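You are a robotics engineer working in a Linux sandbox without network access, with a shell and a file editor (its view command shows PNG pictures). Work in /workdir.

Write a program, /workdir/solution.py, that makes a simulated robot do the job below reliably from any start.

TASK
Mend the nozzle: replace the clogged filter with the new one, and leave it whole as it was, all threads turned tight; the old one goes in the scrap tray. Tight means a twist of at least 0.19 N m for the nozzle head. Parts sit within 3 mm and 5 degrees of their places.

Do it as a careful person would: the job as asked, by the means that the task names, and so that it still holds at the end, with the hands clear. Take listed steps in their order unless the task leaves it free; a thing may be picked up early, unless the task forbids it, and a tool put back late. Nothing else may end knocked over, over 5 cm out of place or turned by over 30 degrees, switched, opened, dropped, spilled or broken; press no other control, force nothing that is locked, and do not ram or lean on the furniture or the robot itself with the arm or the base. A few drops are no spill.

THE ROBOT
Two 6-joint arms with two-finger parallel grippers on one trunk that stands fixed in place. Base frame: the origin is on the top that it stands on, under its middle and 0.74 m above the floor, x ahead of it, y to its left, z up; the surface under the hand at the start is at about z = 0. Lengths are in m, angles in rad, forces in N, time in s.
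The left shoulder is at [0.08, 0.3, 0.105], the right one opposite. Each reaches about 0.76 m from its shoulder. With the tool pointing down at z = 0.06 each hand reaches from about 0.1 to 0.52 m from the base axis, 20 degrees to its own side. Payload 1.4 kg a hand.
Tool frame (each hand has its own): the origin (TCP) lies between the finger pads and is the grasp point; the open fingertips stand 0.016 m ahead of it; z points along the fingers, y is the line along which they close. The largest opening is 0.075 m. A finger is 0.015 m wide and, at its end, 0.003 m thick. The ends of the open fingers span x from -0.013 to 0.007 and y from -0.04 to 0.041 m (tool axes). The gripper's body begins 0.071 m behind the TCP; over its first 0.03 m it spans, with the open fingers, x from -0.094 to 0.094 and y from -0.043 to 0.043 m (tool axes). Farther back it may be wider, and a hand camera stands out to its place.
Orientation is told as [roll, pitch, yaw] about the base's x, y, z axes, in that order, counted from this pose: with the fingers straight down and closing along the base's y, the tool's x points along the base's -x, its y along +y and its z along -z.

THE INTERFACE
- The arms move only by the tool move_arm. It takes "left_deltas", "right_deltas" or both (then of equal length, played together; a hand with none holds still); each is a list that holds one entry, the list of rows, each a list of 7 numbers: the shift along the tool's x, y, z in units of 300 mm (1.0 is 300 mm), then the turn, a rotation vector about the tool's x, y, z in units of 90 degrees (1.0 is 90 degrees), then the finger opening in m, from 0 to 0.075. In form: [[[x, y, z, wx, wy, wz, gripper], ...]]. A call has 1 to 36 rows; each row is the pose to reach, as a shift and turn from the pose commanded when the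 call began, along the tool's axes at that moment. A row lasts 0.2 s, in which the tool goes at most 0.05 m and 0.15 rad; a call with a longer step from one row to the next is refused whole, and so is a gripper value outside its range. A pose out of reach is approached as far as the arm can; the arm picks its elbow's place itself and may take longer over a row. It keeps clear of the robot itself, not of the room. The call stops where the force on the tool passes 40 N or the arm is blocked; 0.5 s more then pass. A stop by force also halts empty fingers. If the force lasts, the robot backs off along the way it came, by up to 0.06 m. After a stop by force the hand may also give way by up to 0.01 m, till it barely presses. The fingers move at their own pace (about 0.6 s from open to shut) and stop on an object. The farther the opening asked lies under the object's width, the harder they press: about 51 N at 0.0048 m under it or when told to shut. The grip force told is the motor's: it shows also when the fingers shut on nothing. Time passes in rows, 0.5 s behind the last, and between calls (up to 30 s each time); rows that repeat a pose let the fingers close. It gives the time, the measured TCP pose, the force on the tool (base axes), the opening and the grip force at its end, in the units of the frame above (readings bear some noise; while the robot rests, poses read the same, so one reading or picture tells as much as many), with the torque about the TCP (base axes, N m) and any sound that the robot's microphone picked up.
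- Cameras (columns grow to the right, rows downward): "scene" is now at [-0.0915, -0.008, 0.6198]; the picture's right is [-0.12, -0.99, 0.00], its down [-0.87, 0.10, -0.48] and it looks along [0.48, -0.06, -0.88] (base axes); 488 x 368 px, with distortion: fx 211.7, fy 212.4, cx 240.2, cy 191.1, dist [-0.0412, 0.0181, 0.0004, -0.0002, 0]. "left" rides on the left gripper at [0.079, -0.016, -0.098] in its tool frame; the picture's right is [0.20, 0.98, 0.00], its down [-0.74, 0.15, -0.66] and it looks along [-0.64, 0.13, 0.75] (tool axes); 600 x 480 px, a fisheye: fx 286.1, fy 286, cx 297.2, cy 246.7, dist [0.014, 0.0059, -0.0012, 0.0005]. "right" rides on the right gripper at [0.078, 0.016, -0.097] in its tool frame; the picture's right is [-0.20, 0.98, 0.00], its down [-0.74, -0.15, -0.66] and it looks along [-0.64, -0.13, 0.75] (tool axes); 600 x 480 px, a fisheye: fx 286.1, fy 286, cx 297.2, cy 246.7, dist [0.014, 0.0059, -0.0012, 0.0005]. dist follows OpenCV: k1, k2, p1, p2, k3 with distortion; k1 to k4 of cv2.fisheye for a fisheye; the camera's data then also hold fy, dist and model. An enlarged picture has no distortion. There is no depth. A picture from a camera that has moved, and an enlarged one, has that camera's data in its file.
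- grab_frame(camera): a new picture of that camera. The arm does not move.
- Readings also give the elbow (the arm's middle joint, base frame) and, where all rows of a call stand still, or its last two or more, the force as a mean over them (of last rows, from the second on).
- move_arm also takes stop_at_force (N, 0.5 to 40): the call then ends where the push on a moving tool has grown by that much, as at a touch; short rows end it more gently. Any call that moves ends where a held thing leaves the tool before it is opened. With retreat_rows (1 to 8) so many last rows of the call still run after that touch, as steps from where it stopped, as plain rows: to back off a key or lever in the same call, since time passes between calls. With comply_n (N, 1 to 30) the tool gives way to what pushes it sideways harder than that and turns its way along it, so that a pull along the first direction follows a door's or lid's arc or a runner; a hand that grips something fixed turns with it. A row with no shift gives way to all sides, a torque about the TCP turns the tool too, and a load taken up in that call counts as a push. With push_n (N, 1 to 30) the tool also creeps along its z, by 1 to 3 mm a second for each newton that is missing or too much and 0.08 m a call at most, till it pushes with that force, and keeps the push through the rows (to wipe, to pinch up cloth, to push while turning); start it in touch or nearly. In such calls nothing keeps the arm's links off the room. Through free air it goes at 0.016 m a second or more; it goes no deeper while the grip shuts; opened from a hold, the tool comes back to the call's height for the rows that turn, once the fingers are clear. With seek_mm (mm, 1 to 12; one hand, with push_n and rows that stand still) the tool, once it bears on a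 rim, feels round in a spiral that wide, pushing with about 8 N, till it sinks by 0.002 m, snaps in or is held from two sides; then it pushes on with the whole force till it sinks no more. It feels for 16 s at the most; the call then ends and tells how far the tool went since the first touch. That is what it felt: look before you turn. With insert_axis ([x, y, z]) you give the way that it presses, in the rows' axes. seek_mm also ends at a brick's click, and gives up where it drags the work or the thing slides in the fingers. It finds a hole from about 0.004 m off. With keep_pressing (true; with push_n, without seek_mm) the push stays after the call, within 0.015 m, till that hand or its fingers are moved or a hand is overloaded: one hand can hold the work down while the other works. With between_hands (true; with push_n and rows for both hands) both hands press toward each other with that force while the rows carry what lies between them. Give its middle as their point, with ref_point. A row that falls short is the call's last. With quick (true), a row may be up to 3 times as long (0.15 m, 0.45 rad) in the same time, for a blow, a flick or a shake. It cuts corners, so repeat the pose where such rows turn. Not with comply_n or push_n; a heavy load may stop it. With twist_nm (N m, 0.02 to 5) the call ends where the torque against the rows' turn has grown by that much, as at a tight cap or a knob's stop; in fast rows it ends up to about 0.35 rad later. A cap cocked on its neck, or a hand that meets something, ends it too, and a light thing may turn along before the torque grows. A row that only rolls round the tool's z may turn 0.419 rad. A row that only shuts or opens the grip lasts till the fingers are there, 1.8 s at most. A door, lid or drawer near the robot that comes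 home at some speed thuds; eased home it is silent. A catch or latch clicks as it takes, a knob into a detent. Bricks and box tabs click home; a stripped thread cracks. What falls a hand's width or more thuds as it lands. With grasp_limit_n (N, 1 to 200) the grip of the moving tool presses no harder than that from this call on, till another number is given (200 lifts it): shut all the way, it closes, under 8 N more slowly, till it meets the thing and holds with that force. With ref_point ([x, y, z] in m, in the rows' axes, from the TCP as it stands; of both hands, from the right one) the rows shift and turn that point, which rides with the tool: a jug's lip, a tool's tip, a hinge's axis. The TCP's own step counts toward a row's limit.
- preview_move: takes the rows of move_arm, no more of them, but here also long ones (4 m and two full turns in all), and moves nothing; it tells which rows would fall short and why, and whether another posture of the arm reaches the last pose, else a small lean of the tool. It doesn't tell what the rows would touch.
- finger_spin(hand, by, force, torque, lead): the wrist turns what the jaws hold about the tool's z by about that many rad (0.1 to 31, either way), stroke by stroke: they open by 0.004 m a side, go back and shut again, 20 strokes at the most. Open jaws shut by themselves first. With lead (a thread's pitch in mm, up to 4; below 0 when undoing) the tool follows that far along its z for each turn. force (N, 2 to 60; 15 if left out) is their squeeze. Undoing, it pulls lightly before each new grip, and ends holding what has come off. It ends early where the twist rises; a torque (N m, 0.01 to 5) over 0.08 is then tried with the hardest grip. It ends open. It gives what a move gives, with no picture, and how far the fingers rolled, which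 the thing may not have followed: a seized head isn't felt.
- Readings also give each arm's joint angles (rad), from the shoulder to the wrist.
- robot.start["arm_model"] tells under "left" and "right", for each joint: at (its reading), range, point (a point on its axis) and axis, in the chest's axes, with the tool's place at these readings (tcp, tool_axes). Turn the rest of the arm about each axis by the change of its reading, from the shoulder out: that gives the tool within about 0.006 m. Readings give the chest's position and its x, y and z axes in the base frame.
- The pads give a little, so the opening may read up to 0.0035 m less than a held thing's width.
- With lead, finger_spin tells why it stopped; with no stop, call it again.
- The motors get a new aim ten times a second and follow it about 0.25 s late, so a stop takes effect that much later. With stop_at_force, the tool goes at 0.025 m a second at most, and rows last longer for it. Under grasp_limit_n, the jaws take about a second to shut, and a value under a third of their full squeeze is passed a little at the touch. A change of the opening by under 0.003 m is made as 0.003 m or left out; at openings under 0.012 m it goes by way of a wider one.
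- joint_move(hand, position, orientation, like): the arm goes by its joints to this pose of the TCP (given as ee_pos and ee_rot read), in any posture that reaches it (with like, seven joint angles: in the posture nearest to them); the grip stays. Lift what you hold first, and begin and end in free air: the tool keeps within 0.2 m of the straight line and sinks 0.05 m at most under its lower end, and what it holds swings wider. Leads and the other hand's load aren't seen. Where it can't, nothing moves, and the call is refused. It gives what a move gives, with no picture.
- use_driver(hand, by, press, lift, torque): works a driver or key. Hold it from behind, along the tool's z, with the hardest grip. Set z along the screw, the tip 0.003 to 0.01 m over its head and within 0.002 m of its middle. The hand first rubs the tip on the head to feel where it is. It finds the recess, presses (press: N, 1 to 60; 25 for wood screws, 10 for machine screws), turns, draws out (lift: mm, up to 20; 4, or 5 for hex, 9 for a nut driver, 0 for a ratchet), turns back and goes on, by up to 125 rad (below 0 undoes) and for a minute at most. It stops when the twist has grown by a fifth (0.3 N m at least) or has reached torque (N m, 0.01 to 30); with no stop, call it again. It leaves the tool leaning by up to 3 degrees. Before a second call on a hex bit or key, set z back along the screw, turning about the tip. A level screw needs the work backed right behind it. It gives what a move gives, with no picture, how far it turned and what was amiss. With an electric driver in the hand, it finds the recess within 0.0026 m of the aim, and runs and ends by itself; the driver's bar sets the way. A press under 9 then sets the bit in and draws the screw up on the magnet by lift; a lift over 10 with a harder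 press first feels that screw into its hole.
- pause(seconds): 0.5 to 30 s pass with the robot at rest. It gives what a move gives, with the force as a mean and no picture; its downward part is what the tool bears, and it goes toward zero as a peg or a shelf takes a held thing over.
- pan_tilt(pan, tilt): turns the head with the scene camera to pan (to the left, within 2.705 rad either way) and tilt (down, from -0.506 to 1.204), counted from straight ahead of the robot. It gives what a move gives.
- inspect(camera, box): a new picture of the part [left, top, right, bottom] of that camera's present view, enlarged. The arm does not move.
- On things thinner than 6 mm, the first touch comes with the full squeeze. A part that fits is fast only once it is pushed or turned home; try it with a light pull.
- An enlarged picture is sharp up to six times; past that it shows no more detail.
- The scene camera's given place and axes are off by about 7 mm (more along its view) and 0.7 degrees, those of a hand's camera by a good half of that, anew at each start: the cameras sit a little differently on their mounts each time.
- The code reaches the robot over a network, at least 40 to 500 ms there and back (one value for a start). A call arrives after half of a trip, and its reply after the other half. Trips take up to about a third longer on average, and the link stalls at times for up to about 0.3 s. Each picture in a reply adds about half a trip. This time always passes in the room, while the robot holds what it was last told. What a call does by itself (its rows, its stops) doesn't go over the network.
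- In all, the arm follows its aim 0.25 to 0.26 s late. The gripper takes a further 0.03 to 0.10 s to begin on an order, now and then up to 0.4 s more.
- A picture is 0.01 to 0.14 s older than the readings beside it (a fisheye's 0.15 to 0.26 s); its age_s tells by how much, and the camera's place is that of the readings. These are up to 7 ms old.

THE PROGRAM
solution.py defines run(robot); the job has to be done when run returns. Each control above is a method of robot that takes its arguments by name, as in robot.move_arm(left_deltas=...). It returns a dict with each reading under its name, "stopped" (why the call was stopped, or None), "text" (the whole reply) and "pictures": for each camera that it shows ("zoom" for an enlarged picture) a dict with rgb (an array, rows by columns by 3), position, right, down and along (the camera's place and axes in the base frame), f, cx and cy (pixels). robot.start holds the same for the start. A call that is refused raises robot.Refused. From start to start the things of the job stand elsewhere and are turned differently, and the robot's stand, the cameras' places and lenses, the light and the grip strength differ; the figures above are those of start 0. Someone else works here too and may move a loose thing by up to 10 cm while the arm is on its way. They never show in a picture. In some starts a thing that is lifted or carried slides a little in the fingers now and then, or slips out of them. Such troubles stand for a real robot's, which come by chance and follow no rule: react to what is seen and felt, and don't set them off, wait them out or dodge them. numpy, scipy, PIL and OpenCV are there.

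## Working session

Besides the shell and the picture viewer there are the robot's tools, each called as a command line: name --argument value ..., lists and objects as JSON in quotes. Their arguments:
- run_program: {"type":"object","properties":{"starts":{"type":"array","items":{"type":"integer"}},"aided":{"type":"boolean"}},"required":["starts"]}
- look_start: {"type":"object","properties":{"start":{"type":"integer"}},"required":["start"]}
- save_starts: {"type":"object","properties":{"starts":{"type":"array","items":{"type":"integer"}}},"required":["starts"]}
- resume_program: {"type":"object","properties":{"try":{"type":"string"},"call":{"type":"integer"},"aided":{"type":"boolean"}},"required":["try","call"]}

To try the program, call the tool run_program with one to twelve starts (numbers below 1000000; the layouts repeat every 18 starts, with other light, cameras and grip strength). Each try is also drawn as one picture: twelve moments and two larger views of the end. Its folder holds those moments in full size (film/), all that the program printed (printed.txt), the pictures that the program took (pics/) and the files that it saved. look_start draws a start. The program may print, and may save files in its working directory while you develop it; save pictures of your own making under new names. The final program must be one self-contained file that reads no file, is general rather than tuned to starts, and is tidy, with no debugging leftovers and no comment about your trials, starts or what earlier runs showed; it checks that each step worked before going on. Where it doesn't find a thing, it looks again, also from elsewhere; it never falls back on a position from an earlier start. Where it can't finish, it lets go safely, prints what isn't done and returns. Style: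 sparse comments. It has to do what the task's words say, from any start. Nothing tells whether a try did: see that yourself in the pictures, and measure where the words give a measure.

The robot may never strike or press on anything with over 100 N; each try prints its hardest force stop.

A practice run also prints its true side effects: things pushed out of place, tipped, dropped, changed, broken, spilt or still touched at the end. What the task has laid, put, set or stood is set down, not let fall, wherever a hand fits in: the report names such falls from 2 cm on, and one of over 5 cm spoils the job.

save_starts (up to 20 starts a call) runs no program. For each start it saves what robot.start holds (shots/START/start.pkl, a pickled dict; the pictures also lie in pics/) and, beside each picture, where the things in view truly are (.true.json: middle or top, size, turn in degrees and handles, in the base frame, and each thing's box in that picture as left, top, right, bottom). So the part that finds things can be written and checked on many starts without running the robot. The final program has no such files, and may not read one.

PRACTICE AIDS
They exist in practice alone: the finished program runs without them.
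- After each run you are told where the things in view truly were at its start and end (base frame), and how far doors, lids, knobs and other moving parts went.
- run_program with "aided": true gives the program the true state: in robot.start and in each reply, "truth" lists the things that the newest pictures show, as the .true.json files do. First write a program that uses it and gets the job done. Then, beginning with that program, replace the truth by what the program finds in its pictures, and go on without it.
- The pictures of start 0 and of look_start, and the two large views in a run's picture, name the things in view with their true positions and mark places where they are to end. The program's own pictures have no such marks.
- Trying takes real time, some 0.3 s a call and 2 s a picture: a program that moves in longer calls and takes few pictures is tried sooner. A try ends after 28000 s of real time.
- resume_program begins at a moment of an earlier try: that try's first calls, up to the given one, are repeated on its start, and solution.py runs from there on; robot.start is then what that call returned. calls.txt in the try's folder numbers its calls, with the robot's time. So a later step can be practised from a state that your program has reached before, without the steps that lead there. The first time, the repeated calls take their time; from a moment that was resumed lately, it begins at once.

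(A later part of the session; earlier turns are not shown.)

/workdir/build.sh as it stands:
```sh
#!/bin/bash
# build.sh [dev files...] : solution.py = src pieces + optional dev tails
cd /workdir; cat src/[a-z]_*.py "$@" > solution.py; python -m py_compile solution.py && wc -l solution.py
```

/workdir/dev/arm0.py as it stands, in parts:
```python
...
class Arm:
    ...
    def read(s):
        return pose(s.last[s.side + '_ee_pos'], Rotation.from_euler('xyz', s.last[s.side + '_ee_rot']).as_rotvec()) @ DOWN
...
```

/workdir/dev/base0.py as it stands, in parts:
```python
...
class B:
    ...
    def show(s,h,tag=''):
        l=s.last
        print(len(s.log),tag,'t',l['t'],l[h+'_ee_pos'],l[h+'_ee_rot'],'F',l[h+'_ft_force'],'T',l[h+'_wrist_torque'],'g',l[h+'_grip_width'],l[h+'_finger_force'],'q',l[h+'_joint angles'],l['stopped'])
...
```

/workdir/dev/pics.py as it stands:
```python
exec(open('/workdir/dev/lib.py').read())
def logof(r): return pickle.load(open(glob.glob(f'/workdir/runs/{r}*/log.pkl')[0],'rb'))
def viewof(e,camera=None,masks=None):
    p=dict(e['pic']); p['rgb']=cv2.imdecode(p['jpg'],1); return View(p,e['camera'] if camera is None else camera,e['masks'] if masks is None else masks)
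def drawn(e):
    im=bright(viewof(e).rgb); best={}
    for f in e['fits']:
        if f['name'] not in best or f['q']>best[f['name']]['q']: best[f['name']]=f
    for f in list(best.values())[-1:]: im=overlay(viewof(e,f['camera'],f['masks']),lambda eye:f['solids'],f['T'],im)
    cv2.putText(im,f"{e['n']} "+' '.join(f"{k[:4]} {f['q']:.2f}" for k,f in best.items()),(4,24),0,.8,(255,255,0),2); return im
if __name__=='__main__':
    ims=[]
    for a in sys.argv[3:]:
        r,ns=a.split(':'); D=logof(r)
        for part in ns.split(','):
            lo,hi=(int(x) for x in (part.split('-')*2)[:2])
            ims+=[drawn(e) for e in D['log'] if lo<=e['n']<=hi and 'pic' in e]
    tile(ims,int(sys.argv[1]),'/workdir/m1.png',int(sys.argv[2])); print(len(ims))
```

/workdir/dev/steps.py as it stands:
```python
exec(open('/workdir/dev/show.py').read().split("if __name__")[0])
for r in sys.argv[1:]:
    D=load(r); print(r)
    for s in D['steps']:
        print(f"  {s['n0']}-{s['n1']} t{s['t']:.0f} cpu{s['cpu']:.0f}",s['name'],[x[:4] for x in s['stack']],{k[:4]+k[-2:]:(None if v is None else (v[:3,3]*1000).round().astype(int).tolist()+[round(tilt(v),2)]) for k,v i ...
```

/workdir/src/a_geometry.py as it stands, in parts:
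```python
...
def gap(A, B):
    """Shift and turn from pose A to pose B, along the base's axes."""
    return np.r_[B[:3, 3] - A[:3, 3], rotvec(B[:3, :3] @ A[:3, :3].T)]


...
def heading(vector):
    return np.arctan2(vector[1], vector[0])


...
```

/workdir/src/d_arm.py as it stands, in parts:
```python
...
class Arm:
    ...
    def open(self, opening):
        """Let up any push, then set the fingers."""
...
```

View /workdir/m1.png

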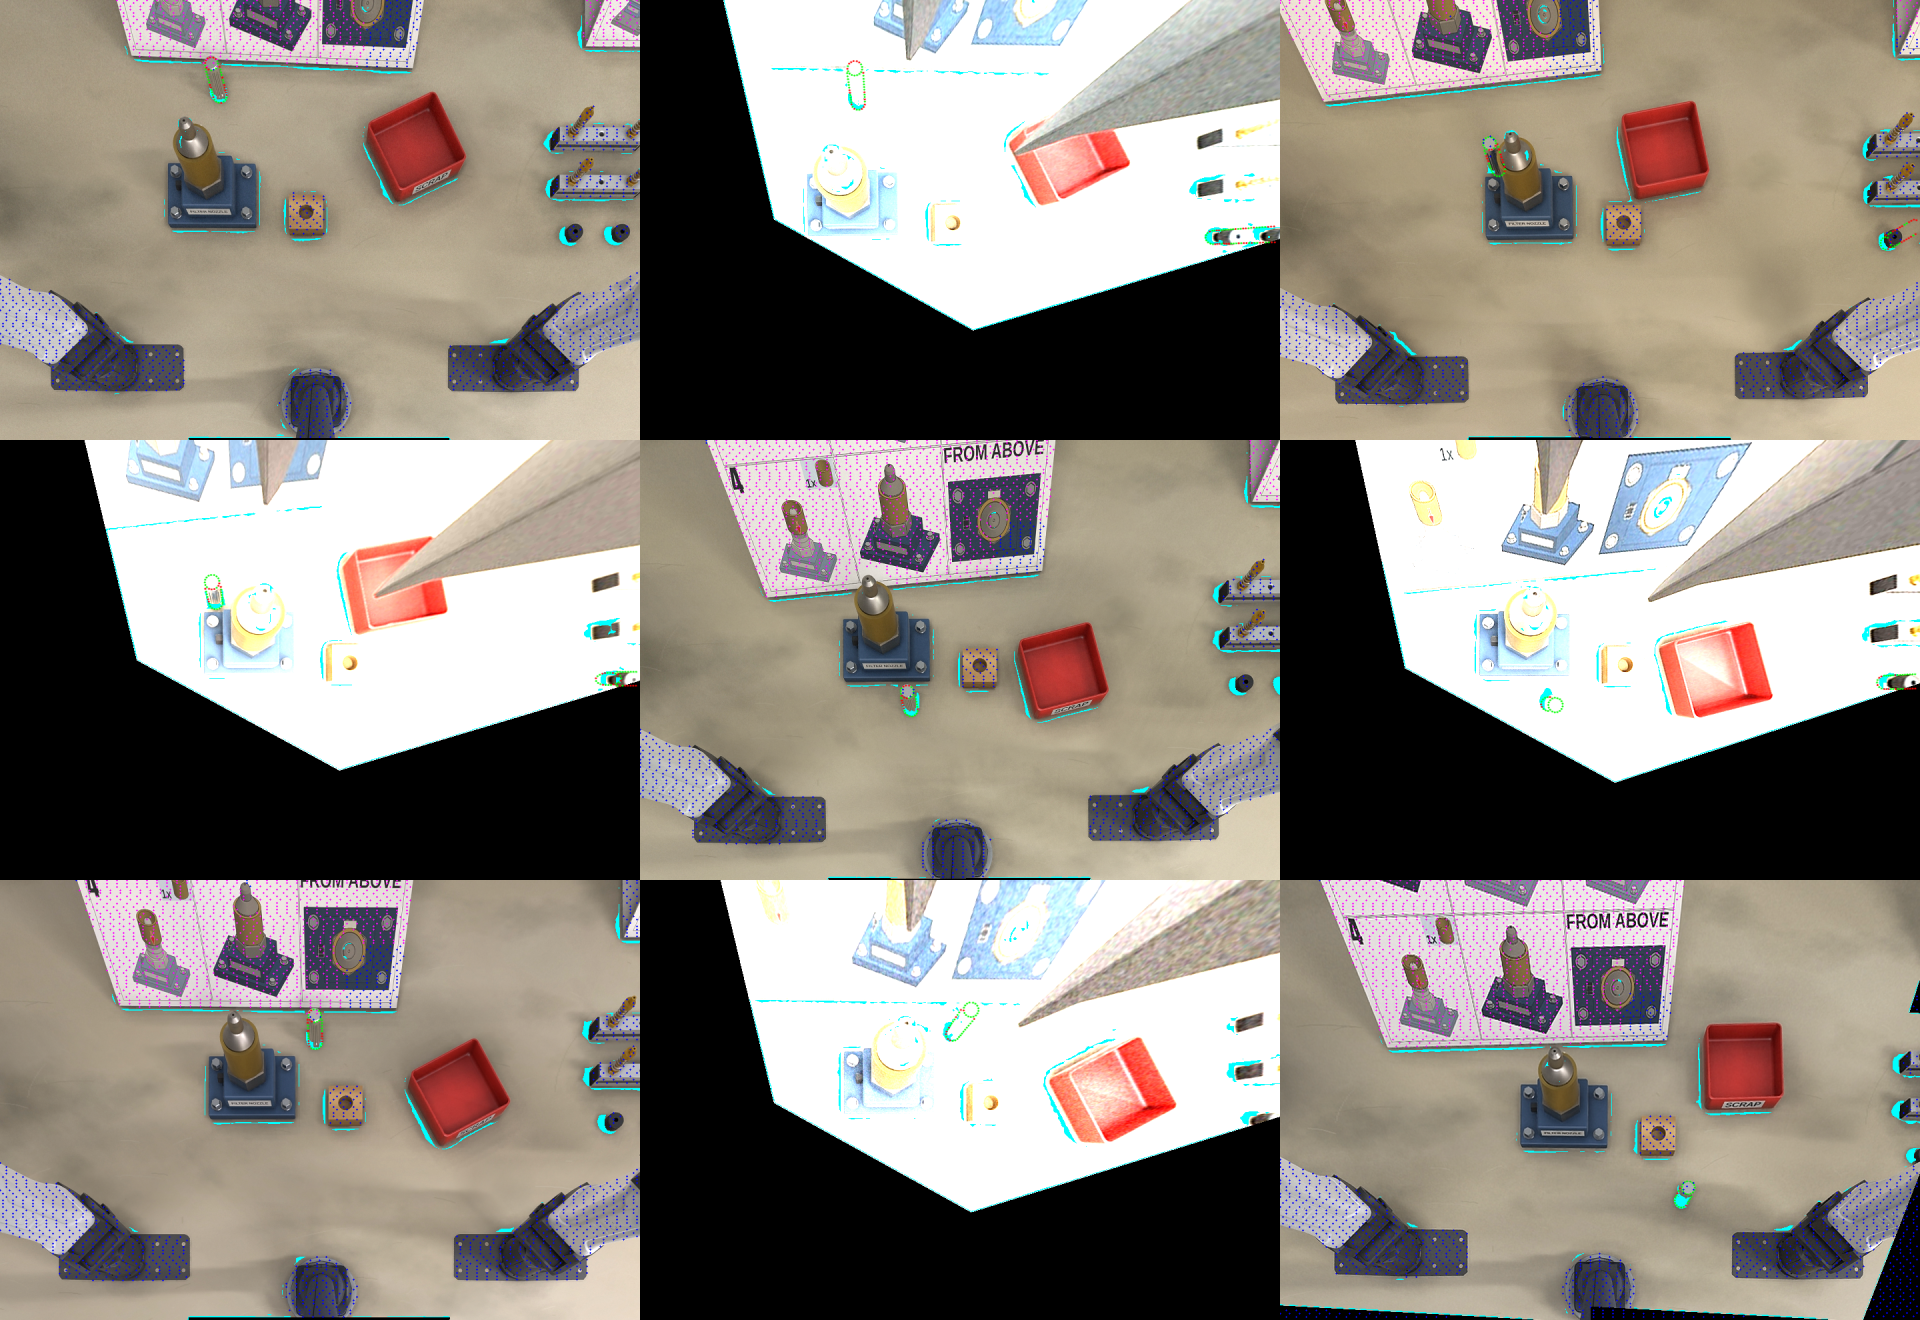

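```bash
cd /workdir; ./build.sh dev/tail.py
```

```text
1384 solution.py
```

run_program --starts '[18,19,29,35]' --aided true

```text
start 18: the program ran to its end; ended at 761 s after 449 calls; force stops 0; side effects: none; picture: runs/019_start18/film.png
truly, at the start (base frame, m): filter middle [0.23, 0.07, 0.025], turned 25.0 degrees; heater band middle [0.319, 0.105, 0.084], turned -90.0 degrees; nozzle head middle [0.315, 0.105, 0.107], turned -90.0 degrees; scrap tray top [0.276, -0.158, 0.004], turned -76.0 degrees; cup rail middle [0.4, -0.47, 0.032], turned -90.0 degrees; scrap tray middle [0.276, -0.158, 0.015], turned -76.0 degrees; cup rail middle [0.33, -0.47, 0.032], turned -90.0 degrees; thumb nut middle [0.26, -0.435, 0.008], turned -90.0 degrees; nozzle leaflet middle [0.513, 0.086, 0.133], turned -85.0 degrees; thumb nut middle [0.26, -0.505, 0.008], turned -90.0 degrees; filter block middle [0.285, -0.035, 0.009], turned -90.0 degrees; gripper leaflet middle [0.639, -0.665, 0.133], turned -90.0 degrees
truly, at the end (base frame, m): heater band middle [0.319, 0.105, 0.084], turned -91.0 degrees; nozzle head middle [0.315, 0.105, 0.107], turned -29.0 degrees; clogged filter middle [0.273, -0.155, 0.029], turned -121.0 degrees; scrap tray top [0.276, -0.158, 0.004], turned -76.0 degrees; thumb nut middle [0.26, -0.435, 0.008], turned -90.0 degrees; thumb nut middle [0.26, -0.505, 0.008], turned -90.0 degrees; cup rail middle [0.33, -0.47, 0.032], turned -90.0 degrees; cup rail middle [0.4, -0.47, 0.032], turned -90.0 degrees; scrap tray middle [0.276, -0.158, 0.015], turned -76.0 degrees; filter block middle [0.285, -0.035, 0.009], turned -90.0 degrees
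calls 449 steps 14 cpu 34

start 19: the program ran to its end; ended at 2035 s after 1310 calls; force stops 0; side effects: none; picture: runs/019_start19/film.png
truly, at the start (base frame, m): filter middle [0.39, 0.011, 0.025], turned -95.0 degrees; heater band middle [0.319, 0.105, 0.084], turned -90.0 degrees; nozzle head middle [0.315, 0.105, 0.107], turned -90.0 degrees; scrap tray top [0.299, -0.201, 0.004], turned -62.0 degrees; scrap tray middle [0.299, -0.201, 0.015], turned -62.0 degrees; cup rail middle [0.4, -0.47, 0.032], turned -90.0 degrees; cup rail middle [0.33, -0.47, 0.032], turned -90.0 degrees; thumb nut middle [0.26, -0.435, 0.008], turned -90.0 degrees; nozzle leaflet middle [0.535, 0.096, 0.133], turned -91.0 degrees; thumb nut middle [0.26, -0.505, 0.008], turned -90.0 degrees; filter block middle [0.285, -0.035, 0.009], turned -90.0 degrees; gripper leaflet middle [0.639, -0.665, 0.133], turned -90.0 degrees
truly, at the end (base frame, m): filter middle [0.315, 0.105, 0.079], turned -87.0 degrees; heater band middle [0.228, 0.261, 0.022], turned -71.0 degrees; nozzle head middle [0.315, 0.105, 0.107], turned -28.0 degrees; clogged filter middle [0.297, -0.197, 0.029], turned -120.0 degrees; scrap tray top [0.299, -0.201, 0.004], turned -62.0 degrees; thumb nut middle [0.26, -0.435, 0.008], turned -90.0 degrees; thumb nut middle [0.26, -0.505, 0.008], turned -90.0 degrees; cup rail middle [0.33, -0.47, 0.032], turned -90.0 degrees; cup rail middle [0.4, -0.47, 0.032], turned -90.0 degrees; scrap tray middle [0.299, -0.201, 0.015], turned -62.0 degrees
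Trouble: the heater band does not go home.
  at 839 mount heater band
Trouble: the heater band is not where it was.
  at 860 withdraw
Trouble: the fingers missed the heater band.
  at 904 mount heater band
Trouble: the fingers missed the heater band.
  at 950 mount heater band
Trouble: the heater band is nowhere to be seen.
  at 1027 find heater band
Trouble: the heater band is nowhere to be seen.
  at 1097 find heater band
  return _methods._mean(a, axis=axis, dtype=dtype,
  ret = um.true_divide(
Trouble: the heater band is not where it was.
  at 1147 mount heater band
Trouble: the heater band is not where it was.
  at 1174 mount heater band
Trouble: there is no free way for the left arm.
  at 1202 find heater band
Trouble: the heater band is not where it was.
  at 1228 mount heater band
Trouble: there is no free way for the left arm.
  at 1256 find heater band
Trouble: no hand can take the heater band.
  at 1302 mount heater band
Trouble: no hand can take the heater band.
  at 1306 mount heater band
Trouble: no hand can take the heater band.
  at 1310 mount heater band
Not done: the heater band is not back as it was.
calls 1310 steps 45 cpu 236

start 29: the program ran to its end; ended at 833 s after 487 calls; force stops 0; side effects: none; picture: runs/019_start29/film.png
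truly, at the start (base frame, m): filter middle [0.471, 0.146, 0.025], turned -70.0 degrees; heater band middle [0.319, 0.155, 0.084], turned -90.0 degrees; nozzle head middle [0.315, 0.155, 0.107], turned -90.0 degrees; scrap tray top [0.381, -0.146, 0.004], turned -64.0 degrees; cup rail middle [0.4, -0.42, 0.032], turned -90.0 degrees; cup rail middle [0.33, -0.42, 0.032], turned -90.0 degrees; scrap tray middle [0.381, -0.146, 0.015], turned -64.0 degrees; thumb nut middle [0.26, -0.385, 0.008], turned -90.0 degrees; thumb nut middle [0.26, -0.455, 0.008], turned -90.0 degrees; nozzle leaflet middle [0.612, 0.062, 0.133], turned -92.0 degrees; filter block middle [0.285, 0.015, 0.009], turned -90.0 degrees; gripper leaflet middle [0.639, -0.615, 0.133], turned -90.0 degrees
truly, at the end (base frame, m): filter middle [0.315, 0.155, 0.079], turned -79.0 degrees; heater band middle [0.319, 0.155, 0.084], turned -90.0 degrees; nozzle head middle [0.315, 0.155, 0.107], turned -34.0 degrees; clogged filter middle [0.381, -0.146, 0.029], turned -111.0 degrees; scrap tray top [0.381, -0.146, 0.004], turned -64.0 degrees; thumb nut middle [0.26, -0.455, 0.008], turned -90.0 degrees; thumb nut middle [0.26, -0.385, 0.008], turned -90.0 degrees; cup rail middle [0.33, -0.42, 0.032], turned -90.0 degrees; cup rail middle [0.4, -0.42, 0.032], turned -90.0 degrees; scrap tray middle [0.381, -0.146, 0.015], turned -64.0 degrees; parts block middle [0.265, -0.82, 0.009], turned -90.0 degrees
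Trouble: the heater band is not where it was.
  at 415 mount heater band
calls 487 steps 17 cpu 53

start 35: the program ran to its end; ended at 841 s after 441 calls; force stops 0; side effects: none; picture: runs/019_start35/film.png
truly, at the start (base frame, m): filter middle [0.378, 0.153, 0.025], turned -134.0 degrees; heater band middle [0.319, 0.105, 0.084], turned -90.0 degrees; nozzle head middle [0.315, 0.105, 0.107], turned -90.0 degrees; scrap tray top [0.391, -0.096, 0.004], turned 11.0 degrees; cup rail middle [0.4, -0.47, 0.032], turned -90.0 degrees; nozzle leaflet middle [0.598, 0.213, 0.133], turned -84.0 degrees; cup rail middle [0.33, -0.47, 0.032], turned -90.0 degrees; thumb nut middle [0.26, -0.435, 0.008], turned -90.0 degrees; scrap tray middle [0.391, -0.096, 0.015], turned 11.0 degrees; thumb nut middle [0.26, -0.505, 0.008], turned -90.0 degrees; filter block middle [0.285, -0.035, 0.009], turned -90.0 degrees; gripper leaflet middle [0.639, -0.665, 0.133], turned -90.0 degrees
truly, at the end (base frame, m): filter middle [0.315, 0.105, 0.079], turned 177.0 degrees; heater band middle [0.319, 0.105, 0.084], turned -92.0 degrees; nozzle head middle [0.315, 0.105, 0.107], turned -65.0 degrees; clogged filter middle [0.389, -0.093, 0.029], turned -95.0 degrees; scrap tray top [0.391, -0.096, 0.004], turned 11.0 degrees; thumb nut middle [0.26, -0.435, 0.008], turned -90.0 degrees; thumb nut middle [0.26, -0.505, 0.008], turned -90.0 degrees; cup rail middle [0.33, -0.47, 0.032], turned -90.0 degrees; cup rail middle [0.4, -0.47, 0.032], turned -90.0 degrees; scrap tray middle [0.391, -0.096, 0.015], turned 11.0 degrees; filter block middle [0.285, -0.035, 0.009], turned -90.0 degrees
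calls 441 steps 14 cpu 33
```

```bash
cd /workdir; python dev/steps.py 019_start19 | cut -c1-150 | head -24; cat > dev/show.py <<'E'
import sys,pickle,glob,numpy as np
np.set_printoptions(precision=1,suppress=True,linewidth=220)
exec(open('/workdir/src/a_geometry.py').read())
def load(r): return pickle.load(open(glob.glob(f'/workdir/runs/{r}*/log.pkl')[0],'rb'))
def I(v): return '['+' '.join(f'{x:.0f}' for x in v)+']'
def F(v): return '['+' '.join(f'{x:.1f}' for x in v)+']'
if __name__=='__main__':
    D=load(sys.argv[1]); a,b=(int(x) for x in sys.argv[2:4]); held=None
    for e in D['log']:
        if 'tool' in e: held=e['held']
        if not a<=e['n']<=b: continue
        r=e['reply']; st='<'.join([x for x in e['stack'] if x not in('follow','send','straight','call','mend','run','look','attempt','nozzle_from')][:2])
        if 'tool' in e:
            s=e['side']; g=gap(e['goal'],e['tool'])*1000
            print(e['n'],s[0],st,I(e['tool'][:3,3]*1000),'e',F(g[:3]),I(g[3:]),'F',I(r[s+'_ft_force']),'w',round(r[s+'_grip_width']*1000,1),('foot'+F((e['tool']@held)[:3,3]*1000)) if held is not None else '',(r['stopped'] or '')[:90])
        else:
            o=''
            if e.get('fits'):
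                f=max(e['fits'],key=lambda f:f['q']); T=f['T']@held if 'see_load' in e['stack'] and held is not None else f['T']
                o=f"{f['name'][:6]} {f['q']:.2f} {F(T[:3,3]*1000)} up{I(T[:2,2]*1000)} yaw{np.degrees(heading(T[:3,0])):.0f}"
            print(e['n'],st,o,*[f"| {I(np.array(t['centre'])*1000)} y{t['yaw']} t{t['tilt']}" for t in r.get('truth',[]) if t['name'] in sys.argv[4:] and 'centre' in t])
E
python - <<'E'
exec(open('/workdir/dev/show.py').read().split("if __name__")[0])
for r in ('18','19','29','35'):
    D=load('019_start'+r); print(r,[(s['name'][:12],s['n1']-s['n0']) for s in D['steps'][:14]])
E
```

```text
019_start19
  0-25 t44 cpu14 find nozzle ['clog', 'nozz', 'heat'] {'nozzle': None} 
  25-27 t49 cpu2 find scrap tray ['clog', 'nozz', 'heat'] {'scraay': None} 
  27-29 t57 cpu6 find new filter ['clog', 'nozz', 'heat'] {'cloger': [314, 107, 54, np.float64(0.0)], 'new er': None} 
  29-37 t70 cpu1 note_terminal ['clog', 'nozz', 'heat'] {} 0.005
  37-63 t108 cpu1 park heater band ['clog', 'nozz'] {'heatnd': [314, 107, 62, np.float64(0.0)]} 0.005
  63-138 t310 cpu1 park nozzle head ['clog'] {'nozzle': [314, 106, 0, np.float64(0.0)], 'nozzad': [314, 106, 74, np.float64(0.0)]} 0.005
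  138-167 t351 cpu1 scrap [] {} 0.005
  167-204 t406 cpu3 mount new filter ['new '] {'cloger': [295, -198, 12, np.float64(0.01)], 'new er': [390, 14, 3, np.float64(0.0)]} 0.005
  204-249 t465 cpu1 mount nozzle head ['new ', 'nozz'] {'nozzle': [314, 106, 0, np.float64(0.01)], 'nozzad': [183, 135, 1, np.float64(0.01)]} 0.005
  249-317 t663 cpu1 tighten ['new ', 'nozz'] {} 0.005
  317-839 t1295 cpu12 mount heater band ['new ', 'nozz'] {'heatnd': [250, 253, -1, np.float64(0.01)]} 0.005
  839-860 t1324 cpu0 withdraw ['new ', 'nozz'] {} 0.005
  860-861 t1328 cpu0 withdraw ['new ', 'nozz'] {} 0.005
  861-880 t1354 cpu13 find heater band ['new ', 'nozz'] {'heatnd': None} 0.005
  880-904 t1391 cpu1 mount heater band ['new ', 'nozz'] {'heatnd': [223, 263, -1, np.float64(0.01)]} 0.005
  904-906 t1394 cpu0 withdraw ['new ', 'nozz'] {} 0.005
  906-926 t1423 cpu15 find heater band ['new ', 'nozz'] {'heatnd': None} 0.005
  926-950 t1459 cpu1 mount heater band ['new ', 'nozz'] {'heatnd': [220, 260, -3, np.float64(0.01)]} 0.005
  950-953 t1468 cpu0 withdraw ['new ', 'nozz'] {} 0.005
  953-1027 t1582 cpu37 find heater band ['new ', 'nozz'] {'heatnd': None} 0.005
  1027-1027 t1582 cpu0 withdraw ['new ', 'nozz'] {} 0.005
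  1027-1097 t1690 cpu32 find heater band ['new ', 'nozz'] {'heatnd': None} 0.005
  1097-1097 t1690 cpu0 withdraw ['new ', 'nozz'] {} 0.005
18 [('find nozzle', 25), ('find scrap t', 2), ('find new fil', 2), ('note_termina', 4), ('park heater ', 26), ('park nozzle ', 83), ('scrap', 30), ('mount new fi', 40), ('mount nozzle', 49), ('tighten', 130), ('mount heater', 53), ('align_band', 4), ('rest', 1), ('rest', 0)]
19 [('find nozzle', 25), ('find scrap t', 2), ('find new fil', 2), ('note_termina', 8), ('park heater ', 26), ('park nozzle ', 75), ('scrap', 29), ('mount new fi', 37), ('mount nozzle', 45), ('tighten', 68), ('mount heater', 522), ('withdraw', 21), ('withdraw', 1), ('find heater ', 19)]
29 [('find nozzle', 25), ('find scrap t', 2), ('find new fil', 2), ('note_termina', 4), ('park heater ', 27), ('park nozzle ', 75), ('scrap', 38), ('mount new fi', 39), ('mount nozzle', 42), ('tighten', 155), ('mount heater', 6), ('withdraw', 1), ('find heater ', 19), ('mount heater', 47)]
35 [('find nozzle', 25), ('find scrap t', 2), ('find new fil', 2), ('note_termina', 4), ('park heater ', 26), ('park nozzle ', 74), ('scrap', 27), ('mount new fi', 48), ('mount nozzle', 47), ('tighten', 125), ('mount heater', 56), ('align_band', 4), ('rest', 1), ('rest', 0)]
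```

```bash
cd /workdir; python dev/show.py 019_start19 318 400 'heater band' | cut -c1-170
```

```text
318 l travel<overlook [249 253 189] e [-1.4 -0.7 1.2] [-1 -4 22] F [1 1 1] w 68.0  
319 l open<overlook [249 253 189] e [-1.4 -0.7 1.2] [-1 -4 22] F [2 0 1] w 75.0  
320 see<confirm band_m 0.97 [250.7 254.7 -1.2] up[4 -6] yaw21 | [255 253 22] y-70.0 t0
321 see_terminal<mount band_m 0.97 [250.7 254.8 -1.0] up[4 -6] yaw21 | [255 253 22] y-70.0 t0
322 l travel<approach [243 253 78] e [-4.3 -2.2 -0.7] [-2 9 24] F [1 -0 2] w 75.0  
323 see<confirm band_m 0.99 [250.5 253.0 -1.5] up[5 -3] yaw20 | [255 253 22] y-70.0 t0
324 l settle<approach [244 252 77] e [-3.2 -1.4 -1.2] [3 8 19] F [-2 0 -1] w 75.0  
325 l settle<approach [246 254 77] e [-1.1 0.2 -1.0] [4 1 1] F [-2 -1 -0] w 75.0  
326 l approach<take [244 253 50] e [-3.1 -0.3 13.5] [5 -0 -5] F [-1 1 2] w 75.0  
327 see<confirm band_m 0.97 [250.6 252.9 -1.1] up[4 -8] yaw20 | [255 253 22] y-70.0 t0
328 l settle<approach [244 253 50] e [-3.3 -0.2 17.6] [-1 1 -4] F [0 1 2] w 75.0  
329 l settle<approach [244 253 50] e [-3.3 -0.2 17.6] [-1 1 -4] F [-0 -0 2] w 75.0  
330 l settle<approach [244 253 50] e [-3.3 -0.2 17.6] [-1 1 -4] F [-1 -0 2] w 75.0  
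331 l settle<approach [244 253 49] e [-3.9 -0.0 17.1] [-1 3 -4] F [2 -1 2] w 75.0  
332 l settle<approach [244 253 49] e [-3.9 -0.0 17.1] [-1 3 -4] F [0 -1 2] w 75.0  
333 l settle<approach [243 254 48] e [-4.2 0.3 15.9] [0 10 -1] F [-1 -0 -0] w 75.0  
334 l settle<approach [243 254 48] e [-4.1 0.3 16.2] [-0 8 -1] F [0 1 1] w 75.0  
335 l settle<approach [243 255 48] e [-4.0 1.2 15.9] [1 10 2] F [-2 -1 1] w 75.0  
336 l shut<grip [243 254 48] e [-4.1 0.8 15.9] [3 10 -3] F [-2 1 1] w 47.7  
337 l pull<take [244 253 69] e [-3.4 -0.7 16.8] [-5 8 2] F [1 0 -3] w 47.7  
338 l lift<pull [245 249 113] e [1.2 -3.4 15.8] [-9 4 -2] F [-0 1 -4] w 47.7 foot[252.4 247.2 63.6] 
339 see_load<lift Bench. 0.87 [252.2 247.0 63.2] up[7 12] yaw20 | [257 248 87] y-69.0 t1
340 l travel<carry [320 106 231] e [12.4 -5.1 15.8] [25 -6 7] F [-4 5 -6] w 47.7 foot[326.0 103.0 181.2] 
341 see_load<carry Bench. 0.90 [326.0 103.1 181.2] up[1 -24] yaw1 | [330 101 204] y-89.0 t1
342 l settle<line_up [321 108 209] e [12.7 -3.8 15.5] [20 -4 5] F [4 -3 2] w 47.7 foot[326.8 104.3 159.1] 
343 l settle<line_up [312 108 231] e [3.7 -3.4 37.5] [-38 -57 2] F [3 -1 2] w 47.7 foot[320.4 101.8 181.9] 
344 l settle<line_up [313 109 231] e [4.8 -2.1 37.8] [-37 -59 -8] F [-0 -0 -3] w 47.7 foot[321.6 103.1 182.1] 
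345 l settle<line_up [312 108 232] e [4.2 -3.3 38.5] [-46 -57 4] F [-0 -1 -1] w 47.7 foot[321.0 101.5 182.9] 
346 l settle<line_up [312 108 232] e [4.2 -3.3 38.5] [-41 -60 -3] F [2 -1 0] w 47.7 foot[321.1 101.7 182.9] 
347 l settle<line_up [312 108 232] e [4.2 -2.9 39.1] [-46 -60 6] F [4 -2 2] w 47.7 foot[321.2 101.9 183.6] 
348 l settle<line_up [313 109 231] e [4.6 -2.4 37.8] [-41 -61 -7] F [-1 0 -1] w 47.7 foot[321.5 102.6 182.2] 
349 l settle<line_up [312 108 231] e [4.0 -3.2 37.8] [-44 -59 6] F [0 -1 -0] w 47.7 foot[320.9 101.7 182.2] 
350 see_nozzle<line_up nozzle 0.87 [314.8 107.4 -0.4] up[4 -2] yaw-0 | [323 101 205] y-89.0 t4
351 see_load<line_up Bench. 0.88 [320.9 101.8 182.2] up[-51 45] yaw1 | [323 101 205] y-89.0 t4
352 l settle<line_up [313 108 231] e [3.6 -2.8 37.7] [-44 -61 3] F [-0 1 -3] w 47.7 foot[321.9 102.2 182.4] 
353 l settle<line_up [312 108 231] e [3.0 -3.1 37.0] [-44 -55 -2] F [-2 1 -3] w 47.7 foot[321.1 101.8 181.6] 
354 l settle<line_up [313 109 231] e [4.0 -2.3 37.6] [-41 -60 5] F [-2 2 -4] w 47.7 foot[322.3 102.9 182.2] 
355 l settle<line_up [312 108 231] e [3.1 -3.5 37.6] [-46 -56 -6] F [-0 1 -2] w 47.7 foot[321.2 101.3 182.2] 
356 l settle<line_up [313 109 231] e [3.7 -2.6 37.6] [-46 -56 7] F [-0 0 -0] w 47.7 foot[321.9 102.3 182.2] 
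357 l settle<line_up [313 108 231] e [3.3 -3.2 37.6] [-44 -57 -5] F [1 -1 -1] w 47.7 foot[321.4 101.7 182.2] 
358 l settle<line_up [313 109 231] e [3.8 -2.5 37.6] [-45 -57 3] F [-0 0 -0] w 47.7 foot[322.0 102.4 182.2] 
359 l settle<line_up [312 108 231] e [3.0 -2.8 37.5] [-43 -56 -3] F [-2 1 -4] w 47.7 foot[321.0 102.1 182.1] 
360 see_nozzle<line_up nozzle 0.87 [314.3 107.1 -0.5] up[4 -2] yaw-0 | [324 101 204] y-90.0 t4
361 see_load<line_up Bench. 0.89 [321.1 102.1 182.1] up[-52 41] yaw0 | [324 101 205] y-90.0 t4
362 l settle<line_up [312 109 231] e [3.5 -2.4 37.5] [-43 -57 1] F [-1 1 -1] w 47.7 foot[321.3 102.4 182.1] 
363 l settle<line_up [312 109 231] e [3.5 -2.4 37.5] [-43 -57 1] F [-2 -0 -2] w 47.7 foot[321.3 102.4 182.1] 
364 l settle<line_up [313 108 232] e [3.7 -2.6 38.1] [-44 -58 1] F [-1 0 -2] w 47.7 foot[321.6 102.1 182.6] 
365 l settle<line_up [312 108 232] e [3.5 -2.8 38.1] [-44 -58 0] F [-2 1 -3] w 47.7 foot[321.4 101.9 182.6] 
366 l settle<line_up [312 108 232] e [3.5 -2.8 38.1] [-44 -58 0] F [-0 1 -3] w 47.7 foot[321.4 101.9 182.6] 
367 l settle<line_up [313 108 232] e [3.7 -2.6 38.1] [-44 -58 1] F [0 -0 -0] w 47.7 foot[321.6 102.1 182.6] 
368 l settle<line_up [313 108 232] e [3.7 -2.6 38.1] [-44 -58 1] F [-1 0 -0] w 47.7 foot[321.6 102.1 182.6] 
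369 l settle<line_up [312 108 232] e [3.5 -2.8 38.1] [-44 -58 0] F [-1 1 -1] w 47.7 foot[321.4 101.9 182.6] 
370 see_nozzle<line_up nozzle 0.88 [314.6 107.0 -0.2] up[3 -2] yaw-0 | [324 101 205] y-90.0 t4
371 see_load<line_up Bench. 0.89 [321.3 101.9 182.6] up[-54 42] yaw0 | [324 101 205] y-90.0 t4
372 l settle<line_up [313 108 231] e [3.4 -3.1 37.2] [-40 -57 -7] F [-3 3 -4] w 47.7 foot[321.3 101.7 182.0] 
373 l settle<line_up [313 108 232] e [3.8 -2.9 37.9] [-46 -58 5] F [2 -1 0] w 47.7 foot[321.8 101.6 182.8] 
374 l settle<line_up [313 108 232] e [4.1 -2.6 37.9] [-43 -60 -5] F [-1 0 -2] w 47.7 foot[322.1 102.0 182.8] 
375 l settle<line_up [312 107 232] e [3.2 -3.8 37.9] [-47 -57 8] F [-0 1 -1] w 47.7 foot[321.2 100.7 182.8] 
376 l settle<line_up [315 109 231] e [5.5 -1.8 37.5] [-43 -62 -4] F [-0 -1 0] w 47.7 foot[323.7 102.8 182.4] 
377 l settle<line_up [313 107 231] e [4.2 -3.6 37.5] [-47 -60 4] F [0 1 0] w 47.7 foot[322.3 100.9 182.4] 
378 l settle<line_up [314 108 231] e [4.6 -3.0 37.5] [-44 -61 -5] F [-0 0 -2] w 47.7 foot[322.8 101.5 182.4] 
379 l settle<line_up [313 108 231] e [3.5 -3.0 37.2] [-43 -55 3] F [-3 3 -5] w 47.7 foot[321.3 101.6 182.0] 
380 see_nozzle<line_up nozzle 0.88 [313.7 106.6 -1.0] up[6 -2] yaw-0 | [324 101 205] y-90.0 t4
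381 see_load<line_up Bench. 0.89 [321.3 101.6 182.0] up[-52 41] yaw0 | [324 101 205] y-90.0 t4
382 l settle<line_up [312 106 203] e [3.0 -4.7 38.3] [-47 -52 4] F [4 -2 3] w 47.7 foot[320.1 99.4 153.8] 
383 l settle<line_up [314 109 200] e [5.6 -1.8 35.7] [-31 -55 -5] F [-1 1 0] w 47.7 foot[322.7 103.1 151.2] 
384 l settle<line_up [312 105 198] e [3.2 -5.9 33.9] [-43 -39 2] F [-0 1 -1] w 47.7 foot[319.6 98.4 149.4] 
385 l settle<line_up [315 108 198] e [6.0 -2.2 33.9] [-34 -45 -6] F [-1 0 -1] w 47.7 foot[322.6 102.5 149.4] 
386 l settle<line_up [313 106 198] e [4.8 -4.3 33.7] [-36 -45 9] F [-0 1 -1] w 47.7 foot[321.6 100.4 149.2] 
387 l settle<line_up [314 107 198] e [5.1 -3.7 33.2] [-34 -45 -9] F [2 -1 2] w 47.7 foot[321.7 101.0 148.7] 
388 l settle<line_up [314 107 198] e [5.2 -3.7 33.2] [-32 -47 10] F [1 0 0] w 47.7 foot[322.0 101.2 148.7] 
389 l settle<line_up [313 107 198] e [5.0 -3.9 33.2] [-36 -44 -2] F [-2 1 -2] w 47.7 foot[321.5 100.7 148.7] 
390 see_nozzle<line_up nozzle 0.88 [313.8 106.5 -0.6] up[6 -1] yaw-0 | [325 100 171] y-90.0 t3
391 see_load<line_up Bench. 0.93 [321.5 100.7 148.6] up[-37 34] yaw-0 | [325 100 171] y-90.0 t3
392 l settle<line_up [315 107 196] e [6.1 -3.9 31.3] [-31 -43 2] F [-0 0 -0] w 47.7 foot[322.7 101.0 147.2] 
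393 l settle<line_up [314 107 197] e [5.2 -3.9 31.8] [-32 -42 -2] F [2 -2 1] w 47.7 foot[321.8 100.9 147.7] 
394 l settle<line_up [314 107 197] e [5.1 -4.0 31.8] [-33 -42 0] F [-0 0 -1] w 47.7 foot[321.7 100.8 147.7] 
395 l settle<line_up [314 107 197] e [5.1 -4.0 31.8] [-33 -42 0] F [0 -0 -1] w 47.7 foot[321.7 100.8 147.7] 
396 l settle<line_up [314 107 197] e [5.1 -4.0 31.8] [-33 -42 0] F [-0 -1 -2] w 47.7 foot[321.7 100.8 147.7] 
397 l settle<line_up [314 107 197] e [5.1 -4.0 31.8] [-33 -42 0] F [-0 0 -2] w 47.7 foot[321.7 100.8 147.7] 
398 l settle<line_up [314 106 197] e [5.3 -4.5 31.9] [-32 -44 -1] F [2 -1 0] w 47.7 foot[322.1 100.2 147.8] 
399 l settle<line_up [315 107 197] e [6.0 -3.7 31.9] [-32 -45 -0] F [1 -2 1] w 47.7 foot[322.7 101.1 147.8] 
400 see_nozzle<line_up nozzle 0.87 [315.6 107.1 -0.1] up[2 -1] yaw-0 | [325 100 170] y-90.0 t3
```

```bash
cd /workdir; python dev/show.py 019_start19 835 910 'heater band' | grep -v survey | cut -c1-170; python dev/pics.py 4 450 019_start19:319-345
```

```text
835 see_nozzle<line_up nozzle 0.88 [314.4 106.5 -0.6] up[4 -2] yaw-0 | [321 101 151] y-91.0 t1
836 see_load<line_up Bench. 0.94 [317.2 101.9 128.1] up[-11 12] yaw-0 | [321 101 151] y-91.0 t1
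837 l lower<insert [308 111 184] e [-0.2 1.5 10.0] [-2 -8 3] F [-4 2 -4] w 47.7 foot[314.9 106.6 134.0] 
838 l lift<insert [313 109 227] e [4.6 -2.0 15.4] [-11 -20 1] F [-4 3 -5] w 47.7 foot[320.5 104.1 177.6] 
839 see_load<lift Bench. 0.89 [320.5 104.1 177.6] up[-25 10] yaw0 | [323 102 201] y-91.0 t2
840 l lift<withdraw [317 106 274] e [3.6 -3.3 19.4] [-10 -20 -3] F [-2 1 -4] w 47.7 foot[329.0 97.4 226.5] 
841 see_load<lift Bench. 0.94 [328.9 97.2 226.5] up[-123 82] yaw0 | [330 97 249] y-92.0 t8
842 l travel<carry [244 254 104] e [-2.3 -2.2 14.3] [-31 -26 1] F [3 -0 2] w 47.7 foot[253.0 250.4 54.6] 
843 see_load<carry Bench. 0.86 [253.0 250.5 54.7] up[-27 30] yaw21 | [256 251 78] y-70.0 t3
844 l settle<set_down [242 252 77] e [-4.6 -3.9 11.8] [-34 -19 7] F [-0 1 1] w 47.7 foot[250.5 248.7 28.1] 
845 l settle<set_down [240 257 68] e [-6.4 1.4 2.8] [6 23 -7] F [-1 -0 1] w 47.7 foot[246.5 255.9 18.6] 
846 l settle<set_down [240 257 68] e [-6.6 0.6 2.8] [1 24 1] F [-1 0 0] w 47.7 foot[246.2 254.8 18.6] 
847 l settle<set_down [240 258 68] e [-6.1 2.0 2.4] [6 24 -6] F [-0 -1 0] w 47.7 foot[246.8 256.5 18.3] 
848 l settle<set_down [240 256 68] e [-6.7 -0.1 2.1] [2 27 -2] F [0 1 -1] w 47.7 foot[246.1 254.2 17.9] 
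849 l settle<set_down [240 258 68] e [-6.1 2.4 2.1] [9 25 2] F [0 -1 0] w 47.7 foot[246.7 257.1 17.9] 
850 l settle<set_down [240 256 68] e [-6.6 0.3 2.1] [4 26 -2] F [1 0 -1] w 47.7 foot[246.2 254.7 17.9] 
851 l settle<set_down [240 259 67] e [-6.3 2.6 1.8] [5 27 1] F [0 -2 -0] w 47.7 foot[246.4 257.0 17.7] 
852 l lower<set_down [240 258 67] e [-6.6 1.8 3.5] [5 27 1] F [1 0 2] w 47.7 foot[246.1 256.3 17.2] 
853 l lower<set_down [239 257 63] e [-7.2 1.4 4.0] [5 27 -2] F [1 0 2] w 47.7 foot[245.5 255.9 13.7] 
854 l lower<set_down [239 258 59] e [-7.9 1.7 4.0] [5 27 -1] F [1 0 1] w 47.7 foot[244.9 256.2 9.7] 
855 l lower<set_down [238 258 55] e [-8.9 2.0 3.8] [6 28 -1] F [1 0 1] w 47.7 foot[243.8 256.5 5.4] 
856 l lower<set_down [238 258 54] e [-8.7 2.3 6.8] [5 27 1] F [-2 -0 -1] w 47.7 foot[244.0 256.8 4.5] 
857 l open<release [229 261 58] e [-9.0 2.5 4.1] [7 29 2] F [1 -0 -4] w 47.7  
858 l open<release [230 260 60] e [-7.7 1.8 5.4] [4 25 2] F [0 0 -2] w 74.8  
859 l release<set_down [228 261 94] e [-1.7 0.6 9.1] [-7 9 5] F [-0 -2 -3] w 74.8  
860 see<confirm band_m 0.27 [242.3 264.8 4.7] up[18 10] yaw21 | [228 261 22] y-71.0 t0
861 l withdraw [234 261 179] e [5.5 -0.1 9.4] [-3 13 -4] F [-2 -1 -3] w 74.8  
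862 l travel<overlook [322 106 196] e [7.9 -1.3 8.2] [25 -6 6] F [-3 3 -4] w 74.8  
863 see_nozzle<see nozzle 0.86 [313.6 107.3 -0.6] up[3 -4] yaw-0 | [228 261 22] y-71.0 t0
864 see<find_at_nozzle band_m 0.35 [308.7 105.4 62.3] up[-4 400] yaw-0 | [228 261 22] y-71.0 t0
865 l travel<rest [192 446 166] e [-6.1 4.2 -2.2] [-77 -8 -4] F [1 2 1] w 74.8  
879 l travel<overlook [225 261 197] e [5.0 1.9 9.0] [4 16 1] F [1 1 -0] w 74.8  
880 see<look_closer band_m 0.98 [223.3 263.3 -1.4] up[5 -8] yaw-0 | [228 261 22] y-71.0 t0
881 l travel<overlook [232 258 201] e [8.7 -5.9 13.4] [19 -13 -3] F [1 0 1] w 74.8  
882 see<confirm band_m 0.97 [224.9 263.1 -0.8] up[2 -5] yaw-0 | [228 261 22] y-71.0 t0
883 see_terminal<mount band_m 0.96 [224.9 263.0 -0.9] up[2 -5] yaw-0 | [228 261 22] y-71.0 t0
884 l travel<approach [220 265 98] e [-2.0 1.3 18.8] [33 -5 -109] F [3 -2 1] w 74.8  
885 see<confirm band_m 0.99 [223.5 261.6 -1.4] up[5 -4] yaw18 | [228 261 22] y-71.0 t0
886 l settle<approach [220 265 98] e [-0.7 2.7 19.5] [35 -9 -109] F [3 -1 2] w 74.8  
887 l settle<approach [219 264 97] e [-1.4 1.3 19.1] [1 2 -6] F [-0 -1 0] w 74.8  
888 l settle<approach [219 263 97] e [-1.1 0.7 19.4] [7 -3 -2] F [2 0 1] w 74.8  
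889 l settle<approach [219 262 97] e [-1.4 -0.5 19.4] [-3 -1 0] F [1 -1 1] w 74.8  
890 l settle<approach [219 263 97] e [-1.7 0.4 18.9] [1 0 2] F [1 -2 1] w 74.8  
891 l settle<approach [219 262 97] e [-1.9 -0.4 18.6] [-3 3 -6] F [-1 -0 0] w 74.8  
892 l settle<approach [220 263 97] e [-0.5 0.2 19.0] [1 -5 2] F [-0 0 1] w 74.8  
893 l settle<approach [220 263 97] e [-0.4 0.2 18.5] [-3 -4 -5] F [0 0 1] w 74.8  
894 l approach<take [220 263 95] e [-0.7 0.8 57.8] [-3 -2 -2] F [1 -1 2] w 74.8  
895 see<confirm band_m 0.98 [223.2 262.0 -1.6] up[6 -5] yaw18 | [228 261 22] y-71.0 t0
896 l settle<approach [220 263 94] e [-0.2 0.7 62.2] [-3 -4 -2] F [0 1 2] w 74.8  
897 l settle<approach [220 262 94] e [0.0 -0.5 62.2] [-5 -6 -6] F [2 0 1] w 74.8  
898 l settle<approach [220 262 94] e [-0.1 -0.7 62.0] [-5 -4 -1] F [-1 0 1] w 74.8  
899 l settle<approach [220 262 94] e [-0.0 -0.4 62.0] [-7 -3 3] F [0 0 1] w 74.8  
900 l settle<approach [220 262 94] e [-0.1 -0.9 62.0] [-5 -4 -3] F [-1 1 0] w 74.8  
901 l settle<approach [220 263 93] e [-0.4 0.0 61.4] [-1 -3 -0] F [1 -0 2] w 74.8  
902 l settle<approach [220 263 93] e [-0.4 0.0 61.4] [-2 -2 1] F [-0 0 1] w 74.8  
903 l settle<approach [220 263 93] e [-0.4 -0.0 61.4] [0 -3 -3] F [1 1 2] w 74.8  
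904 l shut<grip [220 263 93] e [-0.1 0.4 61.1] [3 -3 -2] F [-0 2 0] w 0.8  
905 l open<withdraw [225 260 155] e [4.8 -3.3 61.9] [-7 -16 -5] F [-2 2 -3] w 0.8  
906 l open<withdraw [225 260 155] e [4.9 -2.9 61.9] [-7 -16 -5] F [-1 1 -3] w 20.8  
907 l travel<overlook [282 179 231] e [-30.8 71.1 42.6] [-25 -85 164] F [-2 2 -4] w 20.8  
908 l open<overlook [282 179 230] e [-30.9 71.5 42.1] [-26 -82 165] F [0 -0 -0] w 75.0  
909 see_nozzle<see nozzle 0.82 [313.2 107.4 -1.7] up[6 -5] yaw-0 | [228 261 22] y-71.0 t0
910 see<find_at_nozzle band_m 0.31 [303.8 117.0 61.4] up[-158 142] yaw0 | [228 261 22] y-71.0 t0
6
```

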